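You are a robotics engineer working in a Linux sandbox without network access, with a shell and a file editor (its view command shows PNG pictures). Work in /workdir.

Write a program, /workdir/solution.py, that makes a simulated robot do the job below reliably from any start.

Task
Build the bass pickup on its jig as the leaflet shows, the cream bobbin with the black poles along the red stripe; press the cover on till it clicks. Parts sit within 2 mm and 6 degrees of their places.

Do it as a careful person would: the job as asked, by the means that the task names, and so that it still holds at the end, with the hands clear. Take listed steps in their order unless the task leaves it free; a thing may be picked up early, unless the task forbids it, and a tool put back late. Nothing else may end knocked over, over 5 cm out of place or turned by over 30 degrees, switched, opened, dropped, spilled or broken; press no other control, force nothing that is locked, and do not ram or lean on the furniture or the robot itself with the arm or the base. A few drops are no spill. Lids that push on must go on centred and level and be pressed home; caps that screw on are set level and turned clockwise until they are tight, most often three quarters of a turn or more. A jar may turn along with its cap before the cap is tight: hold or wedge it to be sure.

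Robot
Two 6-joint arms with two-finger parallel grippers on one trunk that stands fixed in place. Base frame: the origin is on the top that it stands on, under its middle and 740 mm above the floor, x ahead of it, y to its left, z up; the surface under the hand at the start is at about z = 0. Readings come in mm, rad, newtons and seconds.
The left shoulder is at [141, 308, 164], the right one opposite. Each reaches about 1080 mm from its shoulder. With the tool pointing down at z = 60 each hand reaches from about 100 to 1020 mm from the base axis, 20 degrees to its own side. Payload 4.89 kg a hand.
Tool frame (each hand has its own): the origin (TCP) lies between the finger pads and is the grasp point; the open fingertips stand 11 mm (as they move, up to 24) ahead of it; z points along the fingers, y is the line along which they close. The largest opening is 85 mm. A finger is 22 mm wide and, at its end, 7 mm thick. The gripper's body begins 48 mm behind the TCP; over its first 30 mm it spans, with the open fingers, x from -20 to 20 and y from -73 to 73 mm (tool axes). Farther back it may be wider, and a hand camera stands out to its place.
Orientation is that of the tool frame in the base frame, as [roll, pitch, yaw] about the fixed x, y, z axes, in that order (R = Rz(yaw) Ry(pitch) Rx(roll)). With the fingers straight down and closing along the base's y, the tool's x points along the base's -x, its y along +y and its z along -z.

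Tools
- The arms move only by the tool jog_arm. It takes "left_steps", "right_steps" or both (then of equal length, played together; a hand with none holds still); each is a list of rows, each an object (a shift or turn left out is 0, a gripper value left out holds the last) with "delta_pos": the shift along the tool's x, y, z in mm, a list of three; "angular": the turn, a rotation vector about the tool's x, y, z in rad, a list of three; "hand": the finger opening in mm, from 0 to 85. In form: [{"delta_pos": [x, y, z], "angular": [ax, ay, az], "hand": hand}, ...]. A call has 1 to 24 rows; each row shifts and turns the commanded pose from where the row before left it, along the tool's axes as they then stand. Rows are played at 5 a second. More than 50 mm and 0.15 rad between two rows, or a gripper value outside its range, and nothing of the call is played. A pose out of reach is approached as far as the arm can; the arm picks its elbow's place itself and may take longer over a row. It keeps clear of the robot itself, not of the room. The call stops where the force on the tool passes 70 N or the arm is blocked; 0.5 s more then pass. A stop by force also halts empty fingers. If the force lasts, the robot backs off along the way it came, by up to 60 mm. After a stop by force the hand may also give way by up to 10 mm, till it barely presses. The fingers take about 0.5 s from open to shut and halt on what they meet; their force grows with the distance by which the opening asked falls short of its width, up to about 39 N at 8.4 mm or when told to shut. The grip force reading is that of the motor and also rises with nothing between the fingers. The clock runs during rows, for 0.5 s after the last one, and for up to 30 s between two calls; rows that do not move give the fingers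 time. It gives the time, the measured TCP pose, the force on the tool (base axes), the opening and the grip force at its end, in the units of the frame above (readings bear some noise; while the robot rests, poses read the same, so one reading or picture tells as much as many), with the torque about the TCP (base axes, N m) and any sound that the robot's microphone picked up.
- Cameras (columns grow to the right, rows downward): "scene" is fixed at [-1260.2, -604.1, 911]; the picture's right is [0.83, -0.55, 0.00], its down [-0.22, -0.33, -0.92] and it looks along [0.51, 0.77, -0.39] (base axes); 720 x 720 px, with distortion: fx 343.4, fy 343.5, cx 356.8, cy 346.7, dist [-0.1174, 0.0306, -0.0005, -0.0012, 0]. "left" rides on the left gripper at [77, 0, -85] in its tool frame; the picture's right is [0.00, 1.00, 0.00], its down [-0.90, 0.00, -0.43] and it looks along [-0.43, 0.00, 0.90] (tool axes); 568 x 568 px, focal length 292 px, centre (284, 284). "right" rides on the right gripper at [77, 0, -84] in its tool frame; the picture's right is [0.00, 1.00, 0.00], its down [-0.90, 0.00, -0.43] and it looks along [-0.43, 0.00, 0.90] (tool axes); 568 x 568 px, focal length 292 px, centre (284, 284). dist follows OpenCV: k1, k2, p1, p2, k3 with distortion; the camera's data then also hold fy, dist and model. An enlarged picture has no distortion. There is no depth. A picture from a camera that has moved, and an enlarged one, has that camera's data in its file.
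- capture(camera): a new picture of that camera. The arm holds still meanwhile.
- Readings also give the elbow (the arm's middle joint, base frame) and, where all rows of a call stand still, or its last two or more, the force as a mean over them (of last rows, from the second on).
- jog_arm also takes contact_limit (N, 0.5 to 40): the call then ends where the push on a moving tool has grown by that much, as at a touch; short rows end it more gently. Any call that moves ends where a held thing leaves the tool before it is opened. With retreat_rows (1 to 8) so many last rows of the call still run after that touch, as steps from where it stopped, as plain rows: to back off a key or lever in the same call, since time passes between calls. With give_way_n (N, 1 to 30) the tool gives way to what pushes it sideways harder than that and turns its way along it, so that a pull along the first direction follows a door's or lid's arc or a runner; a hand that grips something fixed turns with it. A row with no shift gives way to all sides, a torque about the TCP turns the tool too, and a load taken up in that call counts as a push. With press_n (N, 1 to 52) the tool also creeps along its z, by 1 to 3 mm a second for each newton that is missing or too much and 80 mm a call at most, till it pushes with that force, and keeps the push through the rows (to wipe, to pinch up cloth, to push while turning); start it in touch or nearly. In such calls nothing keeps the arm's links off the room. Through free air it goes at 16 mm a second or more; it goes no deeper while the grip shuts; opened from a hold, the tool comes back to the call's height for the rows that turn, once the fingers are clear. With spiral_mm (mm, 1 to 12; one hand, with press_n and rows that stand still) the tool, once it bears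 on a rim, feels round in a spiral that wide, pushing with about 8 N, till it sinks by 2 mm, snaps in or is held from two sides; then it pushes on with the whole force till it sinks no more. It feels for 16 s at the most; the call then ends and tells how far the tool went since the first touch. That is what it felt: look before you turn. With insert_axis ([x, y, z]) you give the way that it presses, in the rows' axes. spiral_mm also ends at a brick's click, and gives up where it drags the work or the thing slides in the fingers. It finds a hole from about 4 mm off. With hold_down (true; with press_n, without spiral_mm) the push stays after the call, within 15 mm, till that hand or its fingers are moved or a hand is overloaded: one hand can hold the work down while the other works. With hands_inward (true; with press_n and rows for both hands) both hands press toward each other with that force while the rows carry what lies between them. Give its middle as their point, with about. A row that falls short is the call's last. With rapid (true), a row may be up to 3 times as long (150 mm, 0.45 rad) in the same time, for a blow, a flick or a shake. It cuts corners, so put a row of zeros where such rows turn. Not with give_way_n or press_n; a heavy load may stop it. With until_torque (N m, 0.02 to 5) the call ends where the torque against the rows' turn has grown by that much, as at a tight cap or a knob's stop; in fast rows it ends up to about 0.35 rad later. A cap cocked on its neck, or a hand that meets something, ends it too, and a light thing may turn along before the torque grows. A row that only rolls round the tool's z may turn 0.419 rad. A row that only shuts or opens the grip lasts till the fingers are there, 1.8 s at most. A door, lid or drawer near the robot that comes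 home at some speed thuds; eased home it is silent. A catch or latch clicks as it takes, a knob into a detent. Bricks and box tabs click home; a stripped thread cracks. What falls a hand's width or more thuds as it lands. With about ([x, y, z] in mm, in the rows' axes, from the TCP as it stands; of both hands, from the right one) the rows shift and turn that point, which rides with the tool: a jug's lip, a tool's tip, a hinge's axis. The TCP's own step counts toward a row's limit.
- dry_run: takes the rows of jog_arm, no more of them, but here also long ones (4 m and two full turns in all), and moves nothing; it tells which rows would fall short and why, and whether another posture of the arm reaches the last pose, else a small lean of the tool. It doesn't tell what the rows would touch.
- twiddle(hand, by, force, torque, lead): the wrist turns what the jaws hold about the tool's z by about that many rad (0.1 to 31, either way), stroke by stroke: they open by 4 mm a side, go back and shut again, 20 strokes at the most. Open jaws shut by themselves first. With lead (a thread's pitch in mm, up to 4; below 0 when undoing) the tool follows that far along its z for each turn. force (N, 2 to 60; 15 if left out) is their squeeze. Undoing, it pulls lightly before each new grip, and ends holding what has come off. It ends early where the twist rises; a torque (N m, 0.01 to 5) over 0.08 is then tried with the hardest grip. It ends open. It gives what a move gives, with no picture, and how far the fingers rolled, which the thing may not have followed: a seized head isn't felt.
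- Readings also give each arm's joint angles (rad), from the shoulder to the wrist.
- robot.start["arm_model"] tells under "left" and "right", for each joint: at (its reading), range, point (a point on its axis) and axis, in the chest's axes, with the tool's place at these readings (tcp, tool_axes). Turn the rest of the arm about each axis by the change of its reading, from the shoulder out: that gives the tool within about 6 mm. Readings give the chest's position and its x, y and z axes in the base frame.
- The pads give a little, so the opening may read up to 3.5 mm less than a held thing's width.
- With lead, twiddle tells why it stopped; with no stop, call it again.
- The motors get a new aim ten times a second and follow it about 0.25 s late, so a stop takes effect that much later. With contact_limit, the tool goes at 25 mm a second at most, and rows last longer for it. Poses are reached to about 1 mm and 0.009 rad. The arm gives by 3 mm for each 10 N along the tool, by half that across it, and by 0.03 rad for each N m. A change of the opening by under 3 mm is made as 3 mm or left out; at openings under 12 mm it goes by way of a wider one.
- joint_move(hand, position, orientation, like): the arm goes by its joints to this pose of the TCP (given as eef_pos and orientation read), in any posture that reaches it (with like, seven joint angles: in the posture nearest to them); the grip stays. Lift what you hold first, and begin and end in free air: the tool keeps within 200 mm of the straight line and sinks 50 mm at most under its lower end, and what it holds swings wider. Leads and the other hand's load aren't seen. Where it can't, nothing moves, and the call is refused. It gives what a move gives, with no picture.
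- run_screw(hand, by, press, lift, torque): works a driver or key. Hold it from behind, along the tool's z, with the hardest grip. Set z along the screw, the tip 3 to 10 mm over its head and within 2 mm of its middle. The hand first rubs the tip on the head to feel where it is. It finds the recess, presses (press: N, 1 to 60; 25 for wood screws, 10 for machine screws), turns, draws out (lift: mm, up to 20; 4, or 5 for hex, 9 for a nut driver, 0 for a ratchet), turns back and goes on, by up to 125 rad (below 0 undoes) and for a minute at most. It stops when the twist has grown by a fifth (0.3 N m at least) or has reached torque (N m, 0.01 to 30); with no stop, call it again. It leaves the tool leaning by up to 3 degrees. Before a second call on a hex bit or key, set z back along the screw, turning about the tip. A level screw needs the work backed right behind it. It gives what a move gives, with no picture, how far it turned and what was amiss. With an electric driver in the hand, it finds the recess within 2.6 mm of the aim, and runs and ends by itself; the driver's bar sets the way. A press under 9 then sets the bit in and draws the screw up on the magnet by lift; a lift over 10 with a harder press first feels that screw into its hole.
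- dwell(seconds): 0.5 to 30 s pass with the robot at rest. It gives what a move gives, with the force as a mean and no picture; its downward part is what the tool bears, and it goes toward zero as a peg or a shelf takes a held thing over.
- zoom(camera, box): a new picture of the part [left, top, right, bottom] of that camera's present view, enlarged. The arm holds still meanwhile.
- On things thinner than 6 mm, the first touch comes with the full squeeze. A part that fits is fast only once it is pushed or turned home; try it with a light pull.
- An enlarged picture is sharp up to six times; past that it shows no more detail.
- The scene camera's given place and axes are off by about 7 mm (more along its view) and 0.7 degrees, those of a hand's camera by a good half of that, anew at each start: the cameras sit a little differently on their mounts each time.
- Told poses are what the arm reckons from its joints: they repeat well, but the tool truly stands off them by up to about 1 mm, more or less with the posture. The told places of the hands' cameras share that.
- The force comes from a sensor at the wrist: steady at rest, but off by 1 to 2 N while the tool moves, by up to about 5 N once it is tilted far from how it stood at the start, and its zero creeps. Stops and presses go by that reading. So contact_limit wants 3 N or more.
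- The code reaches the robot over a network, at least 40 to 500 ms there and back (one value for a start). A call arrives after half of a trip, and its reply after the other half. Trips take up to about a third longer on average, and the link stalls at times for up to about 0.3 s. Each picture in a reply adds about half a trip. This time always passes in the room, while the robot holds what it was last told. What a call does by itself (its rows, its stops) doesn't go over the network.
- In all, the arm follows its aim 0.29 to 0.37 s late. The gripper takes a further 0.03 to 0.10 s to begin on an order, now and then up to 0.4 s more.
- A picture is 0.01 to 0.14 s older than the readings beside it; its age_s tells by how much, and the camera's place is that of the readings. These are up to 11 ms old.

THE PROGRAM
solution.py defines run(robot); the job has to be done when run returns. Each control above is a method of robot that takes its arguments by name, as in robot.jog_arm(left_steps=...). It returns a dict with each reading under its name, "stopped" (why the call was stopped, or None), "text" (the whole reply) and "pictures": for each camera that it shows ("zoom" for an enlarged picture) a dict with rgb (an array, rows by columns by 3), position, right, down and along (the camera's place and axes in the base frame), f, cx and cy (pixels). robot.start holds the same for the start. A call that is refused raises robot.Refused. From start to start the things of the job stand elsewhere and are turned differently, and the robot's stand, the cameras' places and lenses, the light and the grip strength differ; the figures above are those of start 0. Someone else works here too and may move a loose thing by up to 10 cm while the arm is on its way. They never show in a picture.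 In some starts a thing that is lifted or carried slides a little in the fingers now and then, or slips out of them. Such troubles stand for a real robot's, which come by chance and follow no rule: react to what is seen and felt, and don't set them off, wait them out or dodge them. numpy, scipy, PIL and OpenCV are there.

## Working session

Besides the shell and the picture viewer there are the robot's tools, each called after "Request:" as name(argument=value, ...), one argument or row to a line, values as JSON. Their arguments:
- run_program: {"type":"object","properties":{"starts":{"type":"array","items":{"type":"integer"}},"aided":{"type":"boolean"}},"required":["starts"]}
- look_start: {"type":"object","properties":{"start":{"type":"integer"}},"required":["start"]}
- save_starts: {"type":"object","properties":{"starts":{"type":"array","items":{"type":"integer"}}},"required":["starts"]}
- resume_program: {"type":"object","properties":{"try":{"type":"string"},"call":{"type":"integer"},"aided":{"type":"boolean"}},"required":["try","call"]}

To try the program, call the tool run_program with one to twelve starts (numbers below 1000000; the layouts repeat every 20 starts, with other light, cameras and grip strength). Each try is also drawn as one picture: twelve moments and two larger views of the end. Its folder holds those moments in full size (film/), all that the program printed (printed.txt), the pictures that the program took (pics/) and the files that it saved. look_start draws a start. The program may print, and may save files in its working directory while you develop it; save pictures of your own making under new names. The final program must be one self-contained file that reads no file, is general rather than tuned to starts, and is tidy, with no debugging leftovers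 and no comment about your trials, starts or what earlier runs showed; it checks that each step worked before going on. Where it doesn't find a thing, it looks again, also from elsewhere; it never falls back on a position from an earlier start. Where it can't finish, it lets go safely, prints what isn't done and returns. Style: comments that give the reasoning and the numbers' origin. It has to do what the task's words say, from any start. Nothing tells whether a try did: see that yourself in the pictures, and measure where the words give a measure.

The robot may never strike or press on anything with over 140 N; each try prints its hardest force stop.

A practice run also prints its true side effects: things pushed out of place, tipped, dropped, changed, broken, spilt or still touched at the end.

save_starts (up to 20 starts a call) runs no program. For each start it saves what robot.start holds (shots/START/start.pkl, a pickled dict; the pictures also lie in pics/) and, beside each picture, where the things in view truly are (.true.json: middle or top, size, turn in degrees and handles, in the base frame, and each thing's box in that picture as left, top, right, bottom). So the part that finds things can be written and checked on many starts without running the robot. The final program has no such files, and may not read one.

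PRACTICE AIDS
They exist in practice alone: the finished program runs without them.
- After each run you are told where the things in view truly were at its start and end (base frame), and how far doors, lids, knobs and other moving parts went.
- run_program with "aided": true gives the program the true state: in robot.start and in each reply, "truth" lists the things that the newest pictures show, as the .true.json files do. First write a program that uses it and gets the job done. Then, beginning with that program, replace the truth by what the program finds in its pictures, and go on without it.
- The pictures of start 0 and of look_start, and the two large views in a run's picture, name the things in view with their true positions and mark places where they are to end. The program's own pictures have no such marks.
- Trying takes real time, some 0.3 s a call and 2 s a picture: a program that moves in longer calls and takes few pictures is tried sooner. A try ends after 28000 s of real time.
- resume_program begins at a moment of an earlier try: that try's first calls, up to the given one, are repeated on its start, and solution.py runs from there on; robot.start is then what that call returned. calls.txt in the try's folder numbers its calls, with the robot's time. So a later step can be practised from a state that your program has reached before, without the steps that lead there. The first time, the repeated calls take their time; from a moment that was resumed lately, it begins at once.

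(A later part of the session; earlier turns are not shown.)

```bash
cd /workdir; cat > summ.py <<'E'
import json,pickle
for s in range(20):
    d=pickle.load(open(f'shots/{s}/start.pkl','rb'))
    print('==',s,d['left_eef_pos'],d['left_orientation'],d['right_eef_pos'],d['right_orientation'],d['chest position'], d['pictures']['scene']['position'])
    seen={}
    for c in ('scene','left','right'):
        for t in json.load(open(f'shots/{s}/pics/000_{c}.true.json'))['things']:
            seen[(t['name'],tuple(t['centre']))]=t
    for k,t in seen.items():
        print('   ',t['name'],t['centre'],t['size'],t['yaw'],t['tilt'],t['foot_top_z'],{a:b for a,b in t.items() if a not in('name','centre','size','yaw','tilt','foot_top_z','box')} or '')
E
python3 summ.py
```

```text
== 0 [399.7, 501.2, 264.5] [-3.141, 0.0, -3.141] [474.8, 17.7, 258.4] [3.14, 0.0, 3.14] [0.0, 0.1, 164.1] [-1260.2  -604.1   911. ]
    brass baseplate [310.0, 225.0, 22.0] [120.0, 49.0, 9.0] -90.0 0 [17.0, 26.0] 
    cream wound bobbin [290.0, 70.0, 16.0] [85.0, 21.0, 13.0] -93.0 0 [9.0, 22.0] 
    black pole piece [246.0, 329.0, 9.0] [10.0, 10.0, 17.0] -68.0 0 [0.0, 17.0] 
    black pole piece [290.0, 317.0, 9.0] [10.0, 10.0, 17.0] 93.0 0 [0.0, 17.0] 
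    black wound bobbin [340.0, 70.0, 16.0] [85.0, 21.0, 13.0] -87.0 0 [9.0, 22.0] 
    silver pole piece [286.0, -228.0, 9.0] [10.0, 10.0, 17.0] -149.0 0 [0.0, 17.0] 
    silver pole piece [326.0, -207.0, 9.0] [10.0, 10.0, 17.0] -51.0 0 [0.0, 17.0] 
    pickup cover [317.0, -132.0, 14.0] [90.0, 50.0, 9.0] -21.0 0 [9.0, 18.0] 
    leaflet [493.0, 65.0, 133.0] [420.0, 193.0, 265.0] -91.0 0 [0.0, 265.0] 
    blue parts board [235.0, 70.0, 9.0] [460.0, 290.0, 17.0] -90.0 0 [0.0, 17.0] 
    pickup jig [205.0, 70.0, 23.0] [140.0, 80.0, 28.0] -90.0 0 [9.0, 37.0] 
    drum key [729.0, 399.0, 66.0] [42.0, 43.0, 12.0] -70.0 0 [60.0, 72.0] 
    drum tension gauge [760.0, 260.0, 112.0] [64.0, 64.0, 104.0] -90.0 0 [60.0, 164.0] 
== 1 [500.6, 623.0, 284.6] [3.141, -0.001, 3.14] [387.2, 33.4, 333.6] [3.14, 0.0, -3.141] [0.2, -0.1, 164.0] [-687.1 -392.4 1563.1]
    brass baseplate [360.0, 175.0, 22.0] [120.0, 49.0, 9.0] -90.0 0 [17.0, 26.0] 
    cream wound bobbin [340.0, 20.0, 16.0] [85.0, 21.0, 13.0] -93.0 0 [9.0, 22.0] 
    black pole piece [260.0, 318.0, 9.0] [10.0, 10.0, 17.0] 10.0 0 [0.0, 17.0] 
    black pole piece [289.0, 222.0, 18.0] [10.0, 10.0, 17.0] 175.0 0 [9.0, 26.0] 
    black wound bobbin [417.0, -18.0, 16.0] [85.0, 21.0, 13.0] 69.0 0 [9.0, 22.0] 
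    silver pole piece [301.0, 127.0, 18.0] [10.0, 10.0, 17.0] 28.0 0 [9.0, 26.0] 
    silver pole piece [251.0, -242.0, 9.0] [10.0, 10.0, 17.0] -46.0 0 [0.0, 17.0] 
    pickup cover [344.0, -125.0, 14.0] [90.0, 50.0, 9.0] -74.0 0 [9.0, 18.0] 
    leaflet [563.0, 9.0, 133.0] [420.0, 193.0, 265.0] -91.0 0 [0.0, 265.0] 
    pickup jig [255.0, 20.0, 23.0] [140.0, 80.0, 28.0] -90.0 0 [9.0, 37.0] 
    blue parts board [285.0, 20.0, 9.0] [460.0, 290.0, 17.0] -90.0 0 [0.0, 17.0] 
    glockenspiel [840.0, 650.0, 80.0] [466.0, 190.0, 39.0] -90.0 0 [60.0, 99.0] 
    leaflet [494.0, 1005.0, 133.0] [420.0, 193.0, 265.0] -90.0 0 [0.0, 265.0] 
    drum key [779.0, 349.0, 66.0] [42.0, 43.0, 12.0] -70.0 0 [60.0, 72.0] 
== 2 [541.7, 512.2, 264.9] [3.141, 0.0, 3.141] [559.3, -44.5, 314.0] [-3.14, 0.0, 3.14] [-0.0, -0.1, 164.0] [-97.2   2.3 833.5]
    brass baseplate [360.0, 175.0, 22.0] [120.0, 49.0, 9.0] -90.0 0 [17.0, 26.0] 
    cream wound bobbin [340.0, 20.0, 16.0] [85.0, 21.0, 13.0] -93.0 0 [9.0, 22.0] 
    black wound bobbin [390.0, 20.0, 16.0] [85.0, 21.0, 13.0] -87.0 0 [9.0, 22.0] 
    pickup cover [347.0, -174.0, 14.0] [90.0, 50.0, 9.0] -18.0 0 [9.0, 18.0] 
    leaflet [550.0, 24.0, 133.0] [420.0, 193.0, 265.0] -90.0 0 [0.0, 265.0] 
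    board wiper [800.0, -50.0, 75.0] [100.0, 45.0, 30.0] -10.0 0 [60.0, 90.0] 
    drum key [779.0, 349.0, 66.0] [42.0, 43.0, 12.0] -70.0 0 [60.0, 72.0] 
    glockenspiel [840.0, 650.0, 80.0] [466.0, 190.0, 39.0] -90.0 0 [60.0, 99.0] 
    drum tension gauge [810.0, 210.0, 112.0] [64.0, 64.0, 104.0] -90.0 0 [60.0, 164.0] 
    blue parts board [285.0, 20.0, 9.0] [460.0, 290.0, 17.0] -90.0 0 [0.0, 17.0] 
    pickup jig [255.0, 20.0, 23.0] [140.0, 80.0, 28.0] -90.0 0 [9.0, 37.0] 
== 3 [547.6, 463.1, 290.3] [-3.141, 0.0, 3.14] [556.3, -74.3, 298.1] [3.14, 0.003, 3.141] [0.2, 0.0, 164.0] [-1152.8  -625.5   871.1]
    brass baseplate [310.0, 225.0, 22.0] [120.0, 49.0, 9.0] -90.0 0 [17.0, 26.0] 
    cream wound bobbin [346.0, -27.0, 16.0] [85.0, 21.0, 13.0] 21.0 0 [9.0, 22.0] 
    black wound bobbin [373.0, 89.0, 16.0] [85.0, 21.0, 13.0] -92.0 0 [9.0, 22.0] 
    pickup cover [287.0, -139.0, 14.0] [90.0, 50.0, 9.0] 174.0 0 [9.0, 18.0] 
    leaflet [508.0, 79.0, 133.0] [420.0, 193.0, 265.0] -89.0 0 [0.0, 265.0] 
    drum key [729.0, 399.0, 66.0] [42.0, 43.0, 12.0] -70.0 0 [60.0, 72.0] 
    board wiper [750.0, 0.0, 75.0] [100.0, 45.0, 30.0] -10.0 0 [60.0, 90.0] 
    drum tension gauge [760.0, 260.0, 112.0] [64.0, 64.0, 104.0] -90.0 0 [60.0, 164.0] 
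    glockenspiel [790.0, 700.0, 80.0] [466.0, 190.0, 39.0] -90.0 0 [60.0, 99.0] 
== 4 [521.3, 208.7, 263.8] [3.14, 0.001, -3.141] [530.4, -183.8, 257.4] [3.142, 0.0, -3.141] [-0.1, 0.1, 164.0] [-93.3  13.1 837.8]
    brass baseplate [310.0, 125.0, 22.0] [120.0, 49.0, 9.0] -90.0 0 [17.0, 26.0] 
    cream wound bobbin [290.0, -30.0, 16.0] [85.0, 21.0, 13.0] -93.0 0 [9.0, 22.0] 
    black pole piece [148.0, 225.0, 9.0] [10.0, 10.0, 17.0] 79.0 0 [0.0, 17.0] 
    black wound bobbin [328.0, -156.0, 16.0] [85.0, 21.0, 13.0] 10.0 0 [9.0, 22.0] 
    silver pole piece [95.0, -203.0, 18.0] [10.0, 10.0, 17.0] -132.0 0 [9.0, 26.0] 
    pickup cover [341.0, -220.0, 14.0] [90.0, 50.0, 9.0] 6.0 0 [9.0, 18.0] 
    leaflet [510.0, -23.0, 133.0] [420.0, 193.0, 265.0] -88.0 0 [0.0, 265.0] 
    drum tension gauge [760.0, 160.0, 112.0] [64.0, 64.0, 104.0] -90.0 0 [60.0, 164.0] 
    drum key [729.0, 299.0, 66.0] [42.0, 43.0, 12.0] -70.0 0 [60.0, 72.0] 
    board wiper [750.0, -100.0, 75.0] [100.0, 45.0, 30.0] -10.0 0 [60.0, 90.0] 
    blue parts board [235.0, -30.0, 9.0] [460.0, 290.0, 17.0] -90.0 0 [0.0, 17.0] 
    pickup jig [205.0, -30.0, 23.0] [140.0, 80.0, 28.0] -90.0 0 [9.0, 37.0] 
== 5 [489.1, 541.5, 302.4] [-3.142, 0.0, -3.141] [559.0, -48.5, 255.4] [3.14, 0.0, 3.138] [-0.1, 0.1, 163.9] [ -278.3 -1456.2  1118. ]
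    brass baseplate [410.0, 225.0, 22.0] [120.0, 49.0, 9.0] -90.0 0 [17.0, 26.0] 
    cream wound bobbin [398.0, 85.0, 16.0] [85.0, 21.0, 13.0] 92.0 0 [9.0, 22.0] 
    black wound bobbin [460.0, 31.0, 16.0] [85.0, 21.0, 13.0] 112.0 0 [9.0, 22.0] 
    pickup cover [444.0, -90.0, 14.0] [90.0, 50.0, 9.0] -176.0 0 [9.0, 18.0] 
    leaflet [614.0, -28.0, 133.0] [420.0, 193.0, 265.0] -91.0 0 [0.0, 265.0] 
    board wiper [850.0, 0.0, 75.0] [100.0, 45.0, 30.0] -10.0 0 [60.0, 90.0] 
    blue parts board [335.0, 70.0, 9.0] [460.0, 290.0, 17.0] -90.0 0 [0.0, 17.0] 
    pickup jig [305.0, 70.0, 23.0] [140.0, 80.0, 28.0] -90.0 0 [9.0, 37.0] 
    drum key [829.0, 399.0, 66.0] [42.0, 43.0, 12.0] -70.0 0 [60.0, 72.0] 
== 6 [538.1, 159.6, 327.2] [3.141, 0.0, -3.141] [656.8, -386.4, 319.0] [-3.14, -0.003, -3.14] [-0.0, -0.0, 164.0] [ -459.9 -1731.5  1149.7]
    brass baseplate [410.0, 125.0, 22.0] [120.0, 49.0, 9.0] -90.0 0 [17.0, 26.0] 
    cream wound bobbin [390.0, -30.0, 16.0] [85.0, 21.0, 13.0] -93.0 0 [9.0, 22.0] 
    black pole piece [338.0, 80.0, 18.0] [10.0, 10.0, 17.0] 40.0 0 [9.0, 26.0] 
    black wound bobbin [467.0, -79.0, 16.0] [85.0, 21.0, 13.0] 71.0 0 [9.0, 22.0] 
    silver pole piece [443.0, -295.0, 9.0] [10.0, 10.0, 17.0] -53.0 0 [0.0, 17.0] 
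    pickup cover [441.0, -177.0, 14.0] [90.0, 50.0, 9.0] 24.0 0 [9.0, 18.0] 
    leaflet [610.0, -36.0, 133.0] [420.0, 193.0, 265.0] -89.0 0 [0.0, 265.0] 
    drum tension gauge [860.0, 160.0, 112.0] [64.0, 64.0, 104.0] -90.0 0 [60.0, 164.0] 
    drum key [829.0, 299.0, 66.0] [42.0, 43.0, 12.0] -70.0 0 [60.0, 72.0] 
    board wiper [850.0, -100.0, 75.0] [100.0, 45.0, 30.0] -10.0 0 [60.0, 90.0] 
    blue parts board [335.0, -30.0, 9.0] [460.0, 290.0, 17.0] -90.0 0 [0.0, 17.0] 
    pickup jig [305.0, -30.0, 23.0] [140.0, 80.0, 28.0] -90.0 0 [9.0, 37.0] 
== 7 [505.9, 242.6, 314.1] [-3.141, 0.0, 3.14] [556.7, -217.6, 263.6] [3.14, -0.002, -3.141] [-0.0, -0.1, 164.0] [ -374.2 -1485.9  1251.8]
    brass baseplate [410.0, 175.0, 22.0] [120.0, 49.0, 9.0] -90.0 0 [17.0, 26.0] 
    cream wound bobbin [458.0, -10.0, 16.0] [85.0, 21.0, 13.0] 58.0 0 [9.0, 22.0] 
    black pole piece [375.0, 298.0, 9.0] [10.0, 10.0, 17.0] -162.0 0 [0.0, 17.0] 
    black wound bobbin [440.0, -108.0, 16.0] [85.0, 21.0, 13.0] -87.0 0 [9.0, 22.0] 
    silver pole piece [369.0, 90.0, 18.0] [10.0, 10.0, 17.0] -52.0 0 [9.0, 26.0] 
    pickup cover [374.0, -154.0, 14.0] [90.0, 50.0, 9.0] -112.0 0 [9.0, 18.0] 
    leaflet [603.0, 48.0, 133.0] [420.0, 193.0, 265.0] -90.0 0 [0.0, 265.0] 
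    board wiper [850.0, -50.0, 75.0] [100.0, 45.0, 30.0] -10.0 0 [60.0, 90.0] 
    drum key [829.0, 349.0, 66.0] [42.0, 43.0, 12.0] -70.0 0 [60.0, 72.0] 
    drum tension gauge [860.0, 210.0, 112.0] [64.0, 64.0, 104.0] -90.0 0 [60.0, 164.0] 
    blue parts board [335.0, 20.0, 9.0] [460.0, 290.0, 17.0] -90.0 0 [0.0, 17.0] 
    pickup jig [305.0, 20.0, 23.0] [140.0, 80.0, 28.0] -90.0 0 [9.0, 37.0] 
== 8 [548.3, 480.3, 358.7] [-3.141, 0.0, -3.142] [559.8, -47.9, 348.1] [-3.142, 0.002, 3.14] [-0.1, -0.2, 164.0] [-744.2 -667.1  908.6]
    brass baseplate [410.0, 225.0, 22.0] [120.0, 49.0, 9.0] -90.0 0 [17.0, 26.0] 
    cream wound bobbin [390.0, 70.0, 16.0] [85.0, 21.0, 13.0] -93.0 0 [9.0, 22.0] 
    black pole piece [329.0, 256.0, 18.0] [10.0, 10.0, 17.0] 176.0 0 [9.0, 26.0] 
    black pole piece [366.0, 141.0, 18.0] [10.0, 10.0, 17.0] 117.0 0 [9.0, 26.0] 
    black wound bobbin [440.0, 70.0, 16.0] [85.0, 21.0, 13.0] -87.0 0 [9.0, 22.0] 
    silver pole piece [335.0, 214.0, 18.0] [10.0, 10.0, 17.0] 75.0 0 [9.0, 26.0] 
    pickup cover [447.0, -102.0, 14.0] [90.0, 50.0, 9.0] 78.0 0 [9.0, 18.0] 
    leaflet [601.0, 12.0, 133.0] [420.0, 193.0, 265.0] -89.0 0 [0.0, 265.0] 
    board wiper [850.0, 0.0, 75.0] [100.0, 45.0, 30.0] -10.0 0 [60.0, 90.0] 
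    drum key [829.0, 399.0, 66.0] [42.0, 43.0, 12.0] -70.0 0 [60.0, 72.0] 
    blue parts board [335.0, 70.0, 9.0] [460.0, 290.0, 17.0] -90.0 0 [0.0, 17.0] 
    pickup jig [305.0, 70.0, 23.0] [140.0, 80.0, 28.0] -90.0 0 [9.0, 37.0] 
== 9 [502.5, 479.7, 279.0] [-3.142, 0.0, -3.142] [474.5, 9.6, 294.5] [3.14, 0.002, 3.141] [-0.0, 0.1, 164.1] [-219.8 -512.5 1338.6]
    brass baseplate [410.0, 225.0, 22.0] [120.0, 49.0, 9.0] -90.0 0 [17.0, 26.0] 
    cream wound bobbin [390.0, 70.0, 16.0] [85.0, 21.0, 13.0] -93.0 0 [9.0, 22.0] 
    black pole piece [365.0, 197.0, 18.0] [10.0, 10.0, 17.0] 160.0 0 [9.0, 26.0] 
    black pole piece [407.0, 326.0, 9.0] [10.0, 10.0, 17.0] 19.0 0 [0.0, 17.0] 
    black wound bobbin [446.0, 22.0, 16.0] [85.0, 21.0, 13.0] -100.0 0 [9.0, 22.0] 
    silver pole piece [330.0, 269.0, 18.0] [10.0, 10.0, 17.0] 174.0 0 [9.0, 26.0] 
    silver pole piece [323.0, -24.0, 18.0] [10.0, 10.0, 17.0] -177.0 0 [9.0, 26.0] 
    pickup cover [440.0, -138.0, 14.0] [90.0, 50.0, 9.0] 8.0 0 [9.0, 18.0] 
    leaflet [609.0, 61.0, 133.0] [420.0, 193.0, 265.0] -91.0 0 [0.0, 265.0] 
    blue parts board [335.0, 70.0, 9.0] [460.0, 290.0, 17.0] -90.0 0 [0.0, 17.0] 
    pickup jig [305.0, 70.0, 23.0] [140.0, 80.0, 28.0] -90.0 0 [9.0, 37.0] 
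    drum key [829.0, 399.0, 66.0] [42.0, 43.0, 12.0] -70.0 0 [60.0, 72.0] 
== 10 [434.1, 463.2, 305.6] [-3.141, 0.0, 3.14] [385.2, 51.4, 295.1] [3.142, 0.0, 3.142] [-0.2, 0.1, 163.8] [-1546.   -582.6  1404.9]
    brass baseplate [360.0, 225.0, 22.0] [120.0, 49.0, 9.0] -90.0 0 [17.0, 26.0] 
    cream wound bobbin [340.0, 70.0, 16.0] [85.0, 21.0, 13.0] -93.0 0 [9.0, 22.0] 
    black pole piece [300.0, 273.0, 18.0] [10.0, 10.0, 17.0] 51.0 0 [9.0, 26.0] 
    black pole piece [187.0, 292.0, 18.0] [10.0, 10.0, 17.0] 81.0 0 [9.0, 26.0] 
    black pole piece [285.0, -37.0, 18.0] [10.0, 10.0, 17.0] -61.0 0 [9.0, 26.0] 
    black wound bobbin [390.0, 70.0, 16.0] [85.0, 21.0, 13.0] -87.0 0 [9.0, 22.0] 
    silver pole piece [191.0, -194.0, 9.0] [10.0, 10.0, 17.0] -160.0 0 [0.0, 17.0] 
    silver pole piece [315.0, -27.0, 18.0] [10.0, 10.0, 17.0] -107.0 0 [9.0, 26.0] 
    silver pole piece [229.0, -29.0, 18.0] [10.0, 10.0, 17.0] -65.0 0 [9.0, 26.0] 
    pickup cover [329.0, -115.0, 14.0] [90.0, 50.0, 9.0] -136.0 0 [9.0, 18.0] 
    leaflet [564.0, 97.0, 133.0] [420.0, 193.0, 265.0] -88.0 0 [0.0, 265.0] 
    pickup jig [255.0, 70.0, 23.0] [140.0, 80.0, 28.0] -90.0 0 [9.0, 37.0] 
    blue parts board [285.0, 70.0, 9.0] [460.0, 290.0, 17.0] -90.0 0 [0.0, 17.0] 
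    drum key [779.0, 399.0, 66.0] [42.0, 43.0, 12.0] -70.0 0 [60.0, 72.0] 
== 11 [506.1, 310.9, 266.6] [3.139, 0.0, 3.141] [470.4, -64.8, 269.9] [-3.142, 0.0, 3.141] [0.0, -0.0, 163.8] [-532.8 -403.  1560.3]
    brass baseplate [310.0, 175.0, 22.0] [120.0, 49.0, 9.0] -90.0 0 [17.0, 26.0] 
    cream wound bobbin [371.0, 126.0, 16.0] [85.0, 21.0, 13.0] -98.0 0 [9.0, 22.0] 
    black pole piece [349.0, 294.0, 9.0] [10.0, 10.0, 17.0] -50.0 0 [0.0, 17.0] 
    black wound bobbin [340.0, 20.0, 16.0] [85.0, 21.0, 13.0] -87.0 0 [9.0, 22.0] 
    silver pole piece [323.0, -209.0, 18.0] [10.0, 10.0, 17.0] 6.0 0 [9.0, 26.0] 
    silver pole piece [284.0, -231.0, 9.0] [10.0, 10.0, 17.0] 60.0 0 [0.0, 17.0] 
    pickup cover [334.0, -114.0, 14.0] [90.0, 50.0, 9.0] -170.0 0 [9.0, 18.0] 
    leaflet [505.0, 20.0, 133.0] [420.0, 193.0, 265.0] -90.0 0 [0.0, 265.0] 
    drum key [729.0, 349.0, 66.0] [42.0, 43.0, 12.0] -70.0 0 [60.0, 72.0] 
    drum tension gauge [760.0, 210.0, 112.0] [64.0, 64.0, 104.0] -90.0 0 [60.0, 164.0] 
    blue parts board [235.0, 20.0, 9.0] [460.0, 290.0, 17.0] -90.0 0 [0.0, 17.0] 
    pickup jig [205.0, 20.0, 23.0] [140.0, 80.0, 28.0] -90.0 0 [9.0, 37.0] 
== 12 [545.2, 132.8, 318.6] [3.142, 0.0, -3.141] [511.5, -230.4, 320.6] [3.14, 0.0, 3.14] [-0.0, 0.1, 164.0] [-96.  -12.2 835.4]
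    brass baseplate [360.0, 125.0, 22.0] [120.0, 49.0, 9.0] -90.0 0 [17.0, 26.0] 
    cream wound bobbin [340.0, -30.0, 16.0] [85.0, 21.0, 13.0] -93.0 0 [9.0, 22.0] 
    black pole piece [404.0, 212.0, 5.0] [10.0, 10.0, 17.0] 179.0 90 [-2.0, 11.0] 
    black wound bobbin [405.0, -78.0, 16.0] [85.0, 21.0, 13.0] 101.0 0 [9.0, 22.0] 
    silver pole piece [373.0, -324.0, 9.0] [10.0, 10.0, 17.0] -132.0 0 [0.0, 17.0] 
    pickup cover [394.0, -246.0, 12.0] [90.0, 50.0, 9.0] -170.0 11 [0.0, 24.0] 
    leaflet [555.0, -30.0, 133.0] [420.0, 193.0, 265.0] -90.0 0 [0.0, 265.0] 
    drum tension gauge [810.0, 160.0, 112.0] [64.0, 64.0, 104.0] -90.0 0 [60.0, 164.0] 
    drum key [779.0, 299.0, 66.0] [42.0, 43.0, 12.0] -70.0 0 [60.0, 72.0] 
    board wiper [800.0, -100.0, 75.0] [100.0, 45.0, 30.0] -10.0 0 [60.0, 90.0] 
    blue parts board [285.0, -30.0, 9.0] [460.0, 290.0, 17.0] -90.0 0 [0.0, 17.0] 
    pickup jig [255.0, -30.0, 23.0] [140.0, 80.0, 28.0] -90.0 0 [9.0, 37.0] 
== 13 [540.7, 149.7, 345.0] [3.141, 0.0, 3.141] [603.4, -285.1, 267.9] [3.141, 0.0, 3.141] [-0.0, 0.1, 164.1] [-101.9   -9.5  830.6]
    brass baseplate [310.0, 125.0, 22.0] [120.0, 49.0, 9.0] -90.0 0 [17.0, 26.0] 
    cream wound bobbin [317.0, -85.0, 16.0] [85.0, 21.0, 13.0] -53.0 0 [9.0, 22.0] 
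    black wound bobbin [373.0, -246.0, 16.0] [85.0, 21.0, 13.0] -78.0 0 [9.0, 22.0] 
    pickup cover [310.0, -185.0, 14.0] [90.0, 50.0, 9.0] -94.0 0 [9.0, 18.0] 
    board wiper [750.0, -100.0, 75.0] [100.0, 45.0, 30.0] -10.0 0 [60.0, 90.0] 
    leaflet [513.0, -35.0, 133.0] [420.0, 193.0, 265.0] -91.0 0 [0.0, 265.0] 
    drum tension gauge [760.0, 160.0, 112.0] [64.0, 64.0, 104.0] -90.0 0 [60.0, 164.0] 
    drum key [729.0, 299.0, 66.0] [42.0, 43.0, 12.0] -70.0 0 [60.0, 72.0] 
== 14 [598.8, 253.6, 286.5] [-3.141, 0.002, -3.141] [617.7, -263.3, 286.8] [3.142, 0.0, 3.139] [0.0, -0.1, 163.9] [-94.6  -3.5 835.7]
    brass baseplate [410.0, 125.0, 22.0] [120.0, 49.0, 9.0] -90.0 0 [17.0, 26.0] 
    cream wound bobbin [477.0, 48.0, 16.0] [85.0, 21.0, 13.0] 89.0 0 [9.0, 22.0] 
    black pole piece [178.0, 46.0, 5.0] [10.0, 10.0, 17.0] 91.0 90 [-1.0, 10.0] 
    black pole piece [310.0, 64.0, 18.0] [10.0, 10.0, 17.0] -147.0 0 [9.0, 26.0] 
    black pole piece [204.0, 81.0, 18.0] [10.0, 10.0, 17.0] 49.0 0 [9.0, 26.0] 
    black pole piece [454.0, 251.0, 9.0] [10.0, 10.0, 17.0] 106.0 0 [0.0, 17.0] 
    black wound bobbin [431.0, -29.0, 16.0] [85.0, 21.0, 13.0] -87.0 0 [9.0, 22.0] 
    silver pole piece [232.0, 51.0, 18.0] [10.0, 10.0, 17.0] -128.0 0 [9.0, 26.0] 
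    silver pole piece [361.0, -175.0, 18.0] [10.0, 10.0, 17.0] -23.0 0 [9.0, 26.0] 
    silver pole piece [452.0, -324.0, 9.0] [10.0, 10.0, 17.0] -52.0 0 [0.0, 17.0] 
    pickup cover [434.0, -189.0, 14.0] [90.0, 50.0, 9.0] 145.0 0 [9.0, 18.0] 
    leaflet [608.0, -55.0, 133.0] [420.0, 193.0, 265.0] -89.0 0 [0.0, 265.0] 
    drum key [829.0, 299.0, 66.0] [42.0, 43.0, 12.0] -70.0 0 [60.0, 72.0] 
    drum tension gauge [860.0, 160.0, 112.0] [64.0, 64.0, 104.0] -90.0 0 [60.0, 164.0] 
    board wiper [850.0, -100.0, 75.0] [100.0, 45.0, 30.0] -10.0 0 [60.0, 90.0] 
== 15 [508.6, 540.2, 251.7] [3.14, 0.0, 3.14] [554.3, -87.4, 257.2] [3.142, 0.0, 3.142] [-0.0, -0.2, 163.9] [-90.1  20.9 842.8]
    brass baseplate [410.0, 225.0, 22.0] [120.0, 49.0, 9.0] -90.0 0 [17.0, 26.0] 
    cream wound bobbin [401.0, 19.0, 16.0] [85.0, 21.0, 13.0] 175.0 0 [9.0, 22.0] 
    black pole piece [268.0, -137.0, 18.0] [10.0, 10.0, 17.0] 151.0 0 [9.0, 26.0] 
    black pole piece [280.0, 273.0, 18.0] [10.0, 10.0, 17.0] 39.0 0 [9.0, 26.0] 
    black pole piece [297.0, 321.0, 9.0] [10.0, 10.0, 17.0] 13.0 0 [0.0, 17.0] 
    black wound bobbin [473.0, 36.0, 16.0] [85.0, 21.0, 13.0] -87.0 0 [9.0, 22.0] 
    silver pole piece [132.0, 57.0, 9.0] [10.0, 10.0, 17.0] 54.0 0 [0.0, 17.0] 
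    silver pole piece [348.0, -214.0, 9.0] [10.0, 10.0, 17.0] 5.0 0 [0.0, 17.0] 
    silver pole piece [229.0, -24.0, 14.0] [10.0, 10.0, 17.0] 11.0 90 [8.0, 19.0] 
    silver pole piece [352.0, -181.0, 9.0] [10.0, 10.0, 17.0] 98.0 0 [0.0, 17.0] 
    pickup cover [444.0, -71.0, 14.0] [90.0, 50.0, 9.0] -139.0 0 [9.0, 18.0] 
    leaflet [608.0, 61.0, 133.0] [420.0, 193.0, 265.0] -91.0 0 [0.0, 265.0] 
    blue parts board [335.0, 70.0, 9.0] [460.0, 290.0, 17.0] -90.0 0 [0.0, 17.0] 
    pickup jig [305.0, 70.0, 23.0] [140.0, 80.0, 28.0] -90.0 0 [9.0, 37.0] 
    drum key [829.0, 399.0, 66.0] [42.0, 43.0, 12.0] -70.0 0 [60.0, 72.0] 
== 16 [673.3, 415.8, 302.6] [-3.141, 0.0, 3.138] [518.2, -215.2, 359.2] [3.141, 0.0, -3.141] [-0.2, 0.0, 163.8] [-1463.   -156.7  1492.2]
    brass baseplate [360.0, 175.0, 22.0] [120.0, 49.0, 9.0] -90.0 0 [17.0, 26.0] 
    cream wound bobbin [340.0, 20.0, 16.0] [85.0, 21.0, 13.0] -93.0 0 [9.0, 22.0] 
    black wound bobbin [388.0, -74.0, 16.0] [85.0, 21.0, 13.0] 133.0 0 [9.0, 22.0] 
    silver pole piece [320.0, -162.0, 18.0] [10.0, 10.0, 17.0] -117.0 0 [9.0, 26.0] 
    pickup cover [371.0, -176.0, 14.0] [90.0, 50.0, 9.0] -89.0 0 [9.0, 18.0] 
    drum key [779.0, 349.0, 66.0] [42.0, 43.0, 12.0] -70.0 0 [60.0, 72.0] 
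    drum tension gauge [810.0, 210.0, 112.0] [64.0, 64.0, 104.0] -90.0 0 [60.0, 164.0] 
    glockenspiel [840.0, 650.0, 80.0] [466.0, 190.0, 39.0] -90.0 0 [60.0, 99.0] 
    leaflet [561.0, 33.0, 133.0] [420.0, 193.0, 265.0] -89.0 0 [0.0, 265.0] 
    board wiper [800.0, -50.0, 75.0] [100.0, 45.0, 30.0] -10.0 0 [60.0, 90.0] 
== 17 [474.1, 300.0, 352.2] [-3.141, 0.0, 3.141] [554.1, -87.9, 290.7] [3.141, 0.0, -3.141] [-0.0, 0.2, 164.0] [-531.9 -465.6 1509.7]
    brass baseplate [360.0, 175.0, 22.0] [120.0, 49.0, 9.0] -90.0 0 [17.0, 26.0] 
    cream wound bobbin [340.0, 20.0, 16.0] [85.0, 21.0, 13.0] -93.0 0 [9.0, 22.0] 
    black pole piece [283.0, 119.0, 18.0] [10.0, 10.0, 17.0] 109.0 0 [9.0, 26.0] 
    black wound bobbin [406.0, 31.0, 16.0] [85.0, 21.0, 13.0] 48.0 0 [9.0, 22.0] 
    pickup cover [370.0, -95.0, 14.0] [90.0, 50.0, 9.0] -120.0 0 [9.0, 18.0] 
    leaflet [563.0, 20.0, 133.0] [420.0, 193.0, 265.0] -92.0 0 [0.0, 265.0] 
    blue parts board [285.0, 20.0, 9.0] [460.0, 290.0, 17.0] -90.0 0 [0.0, 17.0] 
    drum key [779.0, 349.0, 66.0] [42.0, 43.0, 12.0] -70.0 0 [60.0, 72.0] 
    pickup jig [255.0, 20.0, 23.0] [140.0, 80.0, 28.0] -90.0 0 [9.0, 37.0] 
    drum tension gauge [810.0, 210.0, 112.0] [64.0, 64.0, 104.0] -90.0 0 [60.0, 164.0] 
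== 18 [515.9, 218.4, 260.9] [3.14, 0.003, 3.14] [597.3, -320.5, 344.4] [3.14, -0.002, 3.14] [-0.2, -0.1, 164.2] [-1513.7  -640.3   963.3]
    brass baseplate [360.0, 175.0, 22.0] [120.0, 49.0, 9.0] -90.0 0 [17.0, 26.0] 
    cream wound bobbin [340.0, 20.0, 16.0] [85.0, 21.0, 13.0] -93.0 0 [9.0, 22.0] 
    black pole piece [406.0, 282.0, 9.0] [10.0, 10.0, 17.0] 29.0 0 [0.0, 17.0] 
    black wound bobbin [428.0, 36.0, 16.0] [85.0, 21.0, 13.0] -93.0 0 [9.0, 22.0] 
    pickup cover [404.0, -134.0, 14.0] [90.0, 50.0, 9.0] -113.0 0 [9.0, 18.0] 
    leaflet [555.0, 20.0, 133.0] [420.0, 193.0, 265.0] -90.0 0 [0.0, 265.0] 
    drum tension gauge [810.0, 210.0, 112.0] [64.0, 64.0, 104.0] -90.0 0 [60.0, 164.0] 
    drum key [779.0, 349.0, 66.0] [42.0, 43.0, 12.0] -70.0 0 [60.0, 72.0] 
    blue parts board [285.0, 20.0, 9.0] [460.0, 290.0, 17.0] -90.0 0 [0.0, 17.0] 
    pickup jig [255.0, 20.0, 23.0] [140.0, 80.0, 28.0] -90.0 0 [9.0, 37.0] 
    board wiper [800.0, -50.0, 75.0] [100.0, 45.0, 30.0] -10.0 0 [60.0, 90.0] 
== 19 [478.1, 353.5, 309.3] [3.141, 0.0, 3.14] [542.8, -141.8, 271.1] [3.14, 0.002, 3.142] [0.1, -0.1, 164.0] [-1653.6  -377.5   748.6]
    brass baseplate [410.0, 175.0, 22.0] [120.0, 49.0, 9.0] -90.0 0 [17.0, 26.0] 
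    cream wound bobbin [394.0, 58.0, 16.0] [85.0, 21.0, 13.0] 76.0 0 [9.0, 22.0] 
    black pole piece [356.0, 161.0, 18.0] [10.0, 10.0, 17.0] -36.0 0 [9.0, 26.0] 
    black pole piece [416.0, 283.0, 9.0] [10.0, 10.0, 17.0] -70.0 0 [0.0, 17.0] 
    black wound bobbin [443.0, -42.0, 16.0] [85.0, 21.0, 13.0] 48.0 0 [9.0, 22.0] 
    silver pole piece [358.0, -70.0, 18.0] [10.0, 10.0, 17.0] 85.0 0 [9.0, 26.0] 
    pickup cover [374.0, -187.0, 14.0] [90.0, 50.0, 9.0] 104.0 0 [9.0, 18.0] 
    leaflet [603.0, 11.0, 133.0] [420.0, 193.0, 265.0] -89.0 0 [0.0, 265.0] 
    blue parts board [335.0, 20.0, 9.0] [460.0, 290.0, 17.0] -90.0 0 [0.0, 17.0] 
    pickup jig [305.0, 20.0, 23.0] [140.0, 80.0, 28.0] -90.0 0 [9.0, 37.0] 
    drum key [829.0, 349.0, 66.0] [42.0, 43.0, 12.0] -70.0 0 [60.0, 72.0] 
```

```bash
cd /workdir; python3 -c "
from PIL import Image
import numpy as np
ims=[]
for s in [2,4,12,13,14,15]:
    ims.append(Image.open(f'shots/{s}/pics/000_scene.png').convert('RGB'))
W=Image.new('RGB',(720*3,720*2))
for i,im in enumerate(ims): W.paste(im.resize((720,720)),((i%3)*720,(i//3)*720))
W.save('m1.png')
"
```

```text
(no output)
```

View /workdir/m1.png

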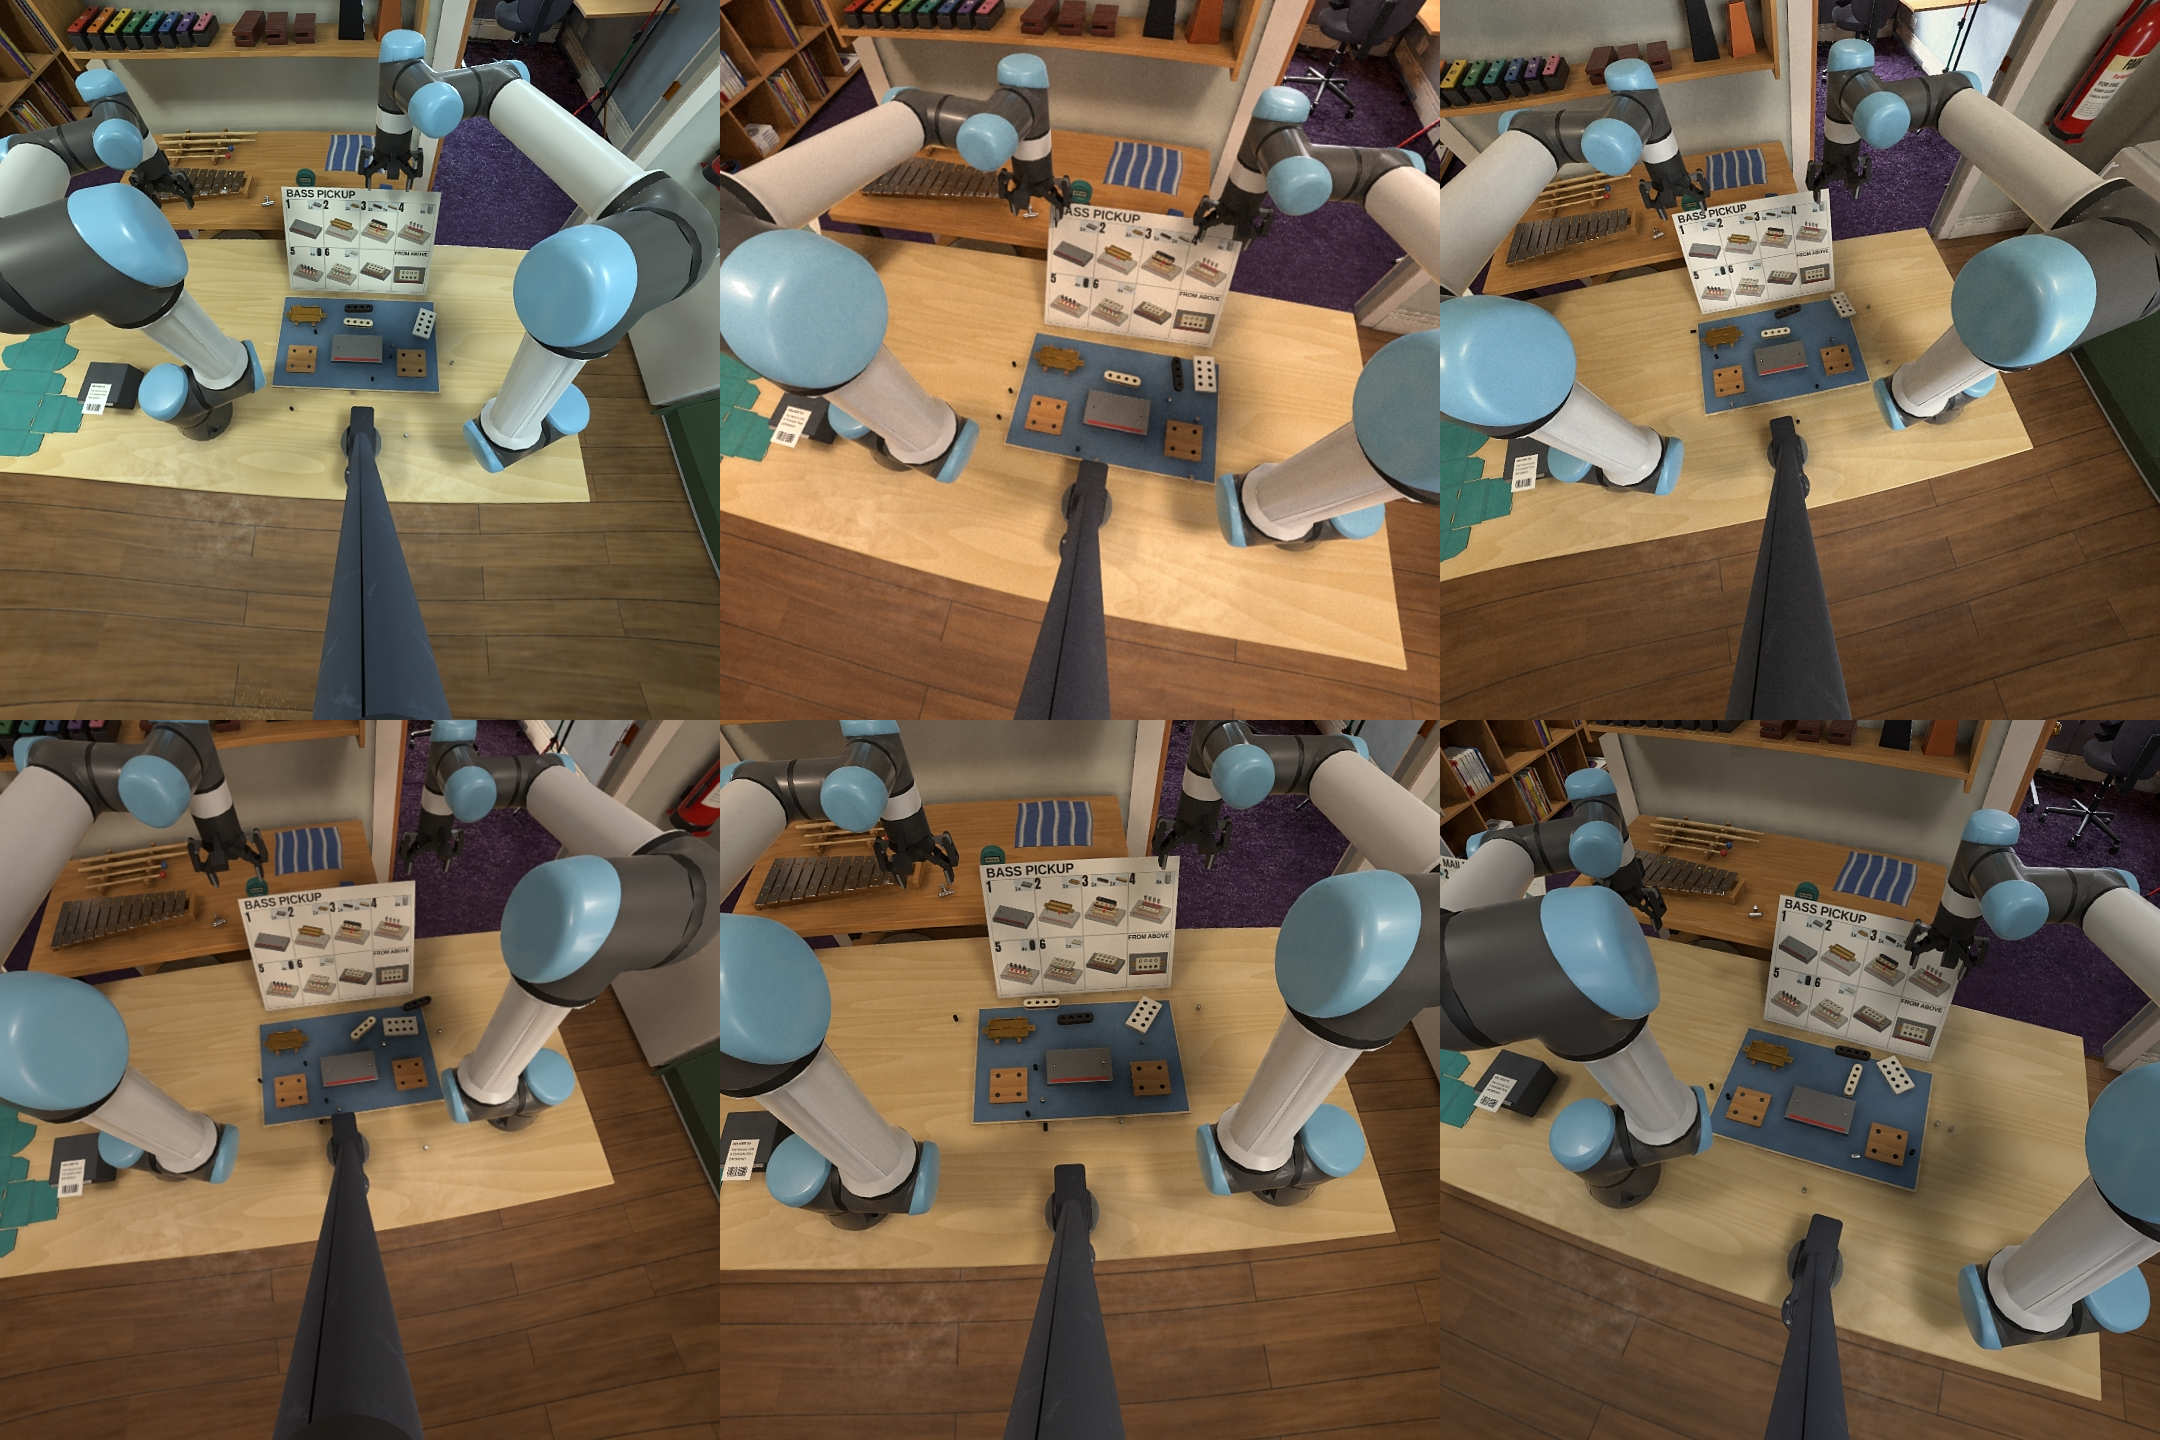

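```bash
cd /workdir; cat > solution.py <<'E'
import numpy as np, math, json
from scipy.spatial.transform import Rotation as Rot
from PIL import Image
def Rof(o): return Rot.from_euler('xyz',o).as_matrix()
def down(yaw): return Rot.from_euler('xyz',[math.pi,0,math.pi+yaw]).as_matrix()
class B:
    def __init__(s,robot): s.r=robot; s.last=robot.start
    def move(s,h,p,R,hand=None):
        p0=np.array(s.last[h+'_eef_pos']);R0=Rof(s.last[h+'_orientation'])
        rv=Rot.from_matrix(R0.T@R).as_rotvec();d=np.array(p)-p0
        n=int(max(1,np.ceil(np.linalg.norm(d)/40),np.ceil(np.linalg.norm(rv)/.14)))
        rows=[];Rc=R0
        for i in range(n):
            rows.append({'delta_pos':(Rc.T@d/n).tolist(),'angular':(rv/n).tolist()})
            Rc=Rc@Rot.from_rotvec(rv/n).as_matrix()
        if hand is not None: rows[0]['hand']=hand
        for i in range(0,n,24):
            s.last=s.r.jog_arm(**{h+'_steps':rows[i:i+24]})
        print(s.last['text']); print(list(s.last['pictures']) if 'pictures' in s.last else None, list(s.last))
def run(robot):
    b=B(robot)
    r=robot.zoom(camera='scene',box=[250,120,470,290]); print(r['text']); print({k:(v if k!='rgb' else v.shape) for k,v in r['pictures']['zoom'].items()})
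    r=robot.zoom(camera='scene',box=[255,145,365,225])
    r=robot.zoom(camera='scene',box=[355,145,465,225])
    r=robot.zoom(camera='scene',box=[260,205,365,285])
    r=robot.zoom(camera='scene',box=[355,205,465,285])
    b.move('left',[600,350,340],down(0))
    b.move('right',[617,-263,340],down(0))
    b.move('right',[350,-30,340],down(0))
    b.move('right',[300,-30,200],down(0))
    r=robot.capture(camera='right'); print(r['text'])
    r=robot.zoom(camera='right',box=[184,100,384,300]); print({k:(v if k!='rgb' else v.shape) for k,v in r['pictures']['zoom'].items()})
    b.move('right',[310,-30,100],down(0))
    r=robot.capture(camera='right')
    r=robot.zoom(camera='right',box=[134,70,434,370])
    b.move('right',[410,125,100],down(0))
    r=robot.capture(camera='right')
    r=robot.zoom(camera='right',box=[134,70,434,370])
    b.move('right',[440,-20,100],down(0))
    r=robot.capture(camera='right')
    r=robot.zoom(camera='right',box=[134,70,434,370])
    b.move('right',[440,-189,100],down(0))
    r=robot.capture(camera='right')
    r=robot.zoom(camera='right',box=[134,70,434,370])
E
```

```text
(no output)
```

Request:
run_program(
  starts=[14],
  aided=true,
)

```text
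start 14: the program ran to its end; ended at 17 s after 23 calls; force stops 0; side effects: none; picture: runs/002_start14/film.png
truly, at the start (base frame, mm): brass baseplate middle [410.0, 125.0, 22.0], turned -90.0 degrees; cream wound bobbin middle [477.0, 48.0, 16.0], turned 89.0 degrees; black pole piece middle [178.0, 46.0, 5.0], turned 91.0 degrees; black pole piece middle [310.0, 64.0, 18.0], turned -147.0 degrees; black pole piece middle [204.0, 81.0, 18.0], turned 49.0 degrees; black pole piece middle [454.0, 251.0, 9.0], turned 106.0 degrees; black wound bobbin middle [431.0, -29.0, 16.0], turned -87.0 degrees; silver pole piece middle [232.0, 51.0, 18.0], turned -128.0 degrees; silver pole piece middle [361.0, -175.0, 18.0], turned -23.0 degrees; silver pole piece middle [452.0, -324.0, 9.0], turned -52.0 degrees; pickup cover middle [434.0, -189.0, 14.0], turned 145.0 degrees; leaflet middle [608.0, -55.0, 133.0], turned -89.0 degrees; drum key middle [829.0, 299.0, 66.0], turned -70.0 degrees; drum tension gauge middle [860.0, 160.0, 112.0], turned -90.0 degrees; board wiper middle [850.0, -100.0, 75.0], turned -10.0 degrees
truly, at the end (base frame, mm): brass baseplate middle [410.0, 125.0, 22.0], turned -90.0 degrees; cream wound bobbin middle [477.0, 48.0, 16.0], turned 89.0 degrees; black pole piece middle [178.0, 46.0, 5.0], turned 91.0 degrees; black pole piece middle [310.0, 64.0, 18.0], turned -147.0 degrees; black pole piece middle [204.0, 81.0, 18.0], turned 49.0 degrees; black pole piece middle [454.0, 251.0, 9.0], turned 106.0 degrees; black wound bobbin middle [431.0, -29.0, 16.0], turned -87.0 degrees; silver pole piece middle [232.0, 51.0, 18.0], turned -128.0 degrees; silver pole piece middle [361.0, -175.0, 18.0], turned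 -23.0 degrees; silver pole piece middle [452.0, -324.0, 9.0], turned -52.0 degrees; pickup cover middle [434.0, -189.0, 14.0], turned 145.0 degrees; leaflet middle [608.0, -55.0, 133.0], turned -89.0 degrees; blue parts board middle [335.0, -30.0, 9.0], turned -90.0 degrees; pickup jig middle [305.0, -30.0, 23.0], turned -90.0 degrees; drum key middle [829.0, 299.0, 66.0], turned -70.0 degrees; drum tension gauge middle [860.0, 160.0, 112.0], turned -90.0 degrees
chest axes', 'head pan, tilt', 'truth', 'pictures']
clock: 13.8
left_eef_pos: [599.7, 349.8, 340.0]
left_orientation: [3.142, 0.002, -3.141]
left_force: [-0.6, 0.0, 0.0]
left_moment: [0.01, -0.09, 0.0]
left_opening: 85.2
left_finger_force: 0.0
left_joint angles: [-0.12, 0.084, 0.0, 1.503, 1.587, 1.569, -0.119]
left_elbow: [96.0, 417.2, 587.9]
right_eef_pos: [441.0, -20.6, 99.2]
right_orientation: [3.136, 0.002, -3.136]
right_force: [-0.4, 0.6, 0.1]
right_moment: [-0.09, -0.09, -0.02]
right_opening: 85.2
right_finger_force: 0.0
right_joint angles: [0.562, 0.281, 0.0, 1.922, 2.206, 1.567, 0.557]
right_elbow: [156.0, -351.1, 572.0]
right joints allow a turn about the tool's z of: [2.443, -3.491]
chest position: [0.0, -0.1, 163.9]
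chest axes: [[1.0, -0.0001, 0.0], [0.0001, 1.0, 0.0], [0.0, 0.0, 1.0]]
head pan, tilt: [-0.054, 1.117]
[] ['stopped', 'text', 'clock', 'left_eef_pos', 'left_orientation', 'left_force', 'left_moment', 'left_opening', 'left_finger_force', 'left_joint angles', 'left_elbow', 'right_eef_pos', 'right_orientation', 'right_force', 'right_moment', 'right_opening', 'right_finger_force', 'right_joint angles', 'right_elbow', "right joints allow a turn about the tool's z of", 'chest position', 'chest axes', 'head pan, tilt', 'truth', 'pictures']
clock: 16.0
left_eef_pos: [599.7, 349.7, 340.0]
left_orientation: [3.142, 0.002, -3.141]
left_force: [-0.5, 0.0, 0.0]
left_moment: [-0.01, -0.08, 0.01]
left_opening: 85.2
left_finger_force: 0.0
left_joint angles: [-0.12, 0.084, 0.0, 1.503, 1.587, 1.571, -0.119]
left_elbow: [96.0, 417.2, 587.9]
right_eef_pos: [439.5, -189.1, 100.3]
right_orientation: [3.138, 0.003, 3.138]
right_force: [-0.3, 0.2, 0.0]
right_moment: [-0.03, -0.02, 0.01]
right_opening: 85.2
right_finger_force: 0.0
right_joint angles: [0.239, 0.042, 0.0, 2.21, 2.255, 1.567, 0.243]
right_elbow: [74.9, -409.0, 589.2]
right joints allow a turn about the tool's z of: [2.793, -3.142]
chest position: [0.0, -0.1, 163.9]
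chest axes: [[1.0, -0.0001, 0.0], [0.0001, 1.0, 0.0], [0.0, 0.0, 1.0]]
head pan, tilt: [-0.054, 1.117]
[] ['stopped', 'text', 'clock', 'left_eef_pos', 'left_orientation', 'left_force', 'left_moment', 'left_opening', 'left_finger_force', 'left_joint angles', 'left_elbow', 'right_eef_pos', 'right_orientation', 'right_force', 'right_moment', 'right_opening', 'right_finger_force', 'right_joint angles', 'right_elbow', "right joints allow a turn about the tool's z of", 'chest position', 'chest axes', 'head pan, tilt', 'truth', 'pictures']
```

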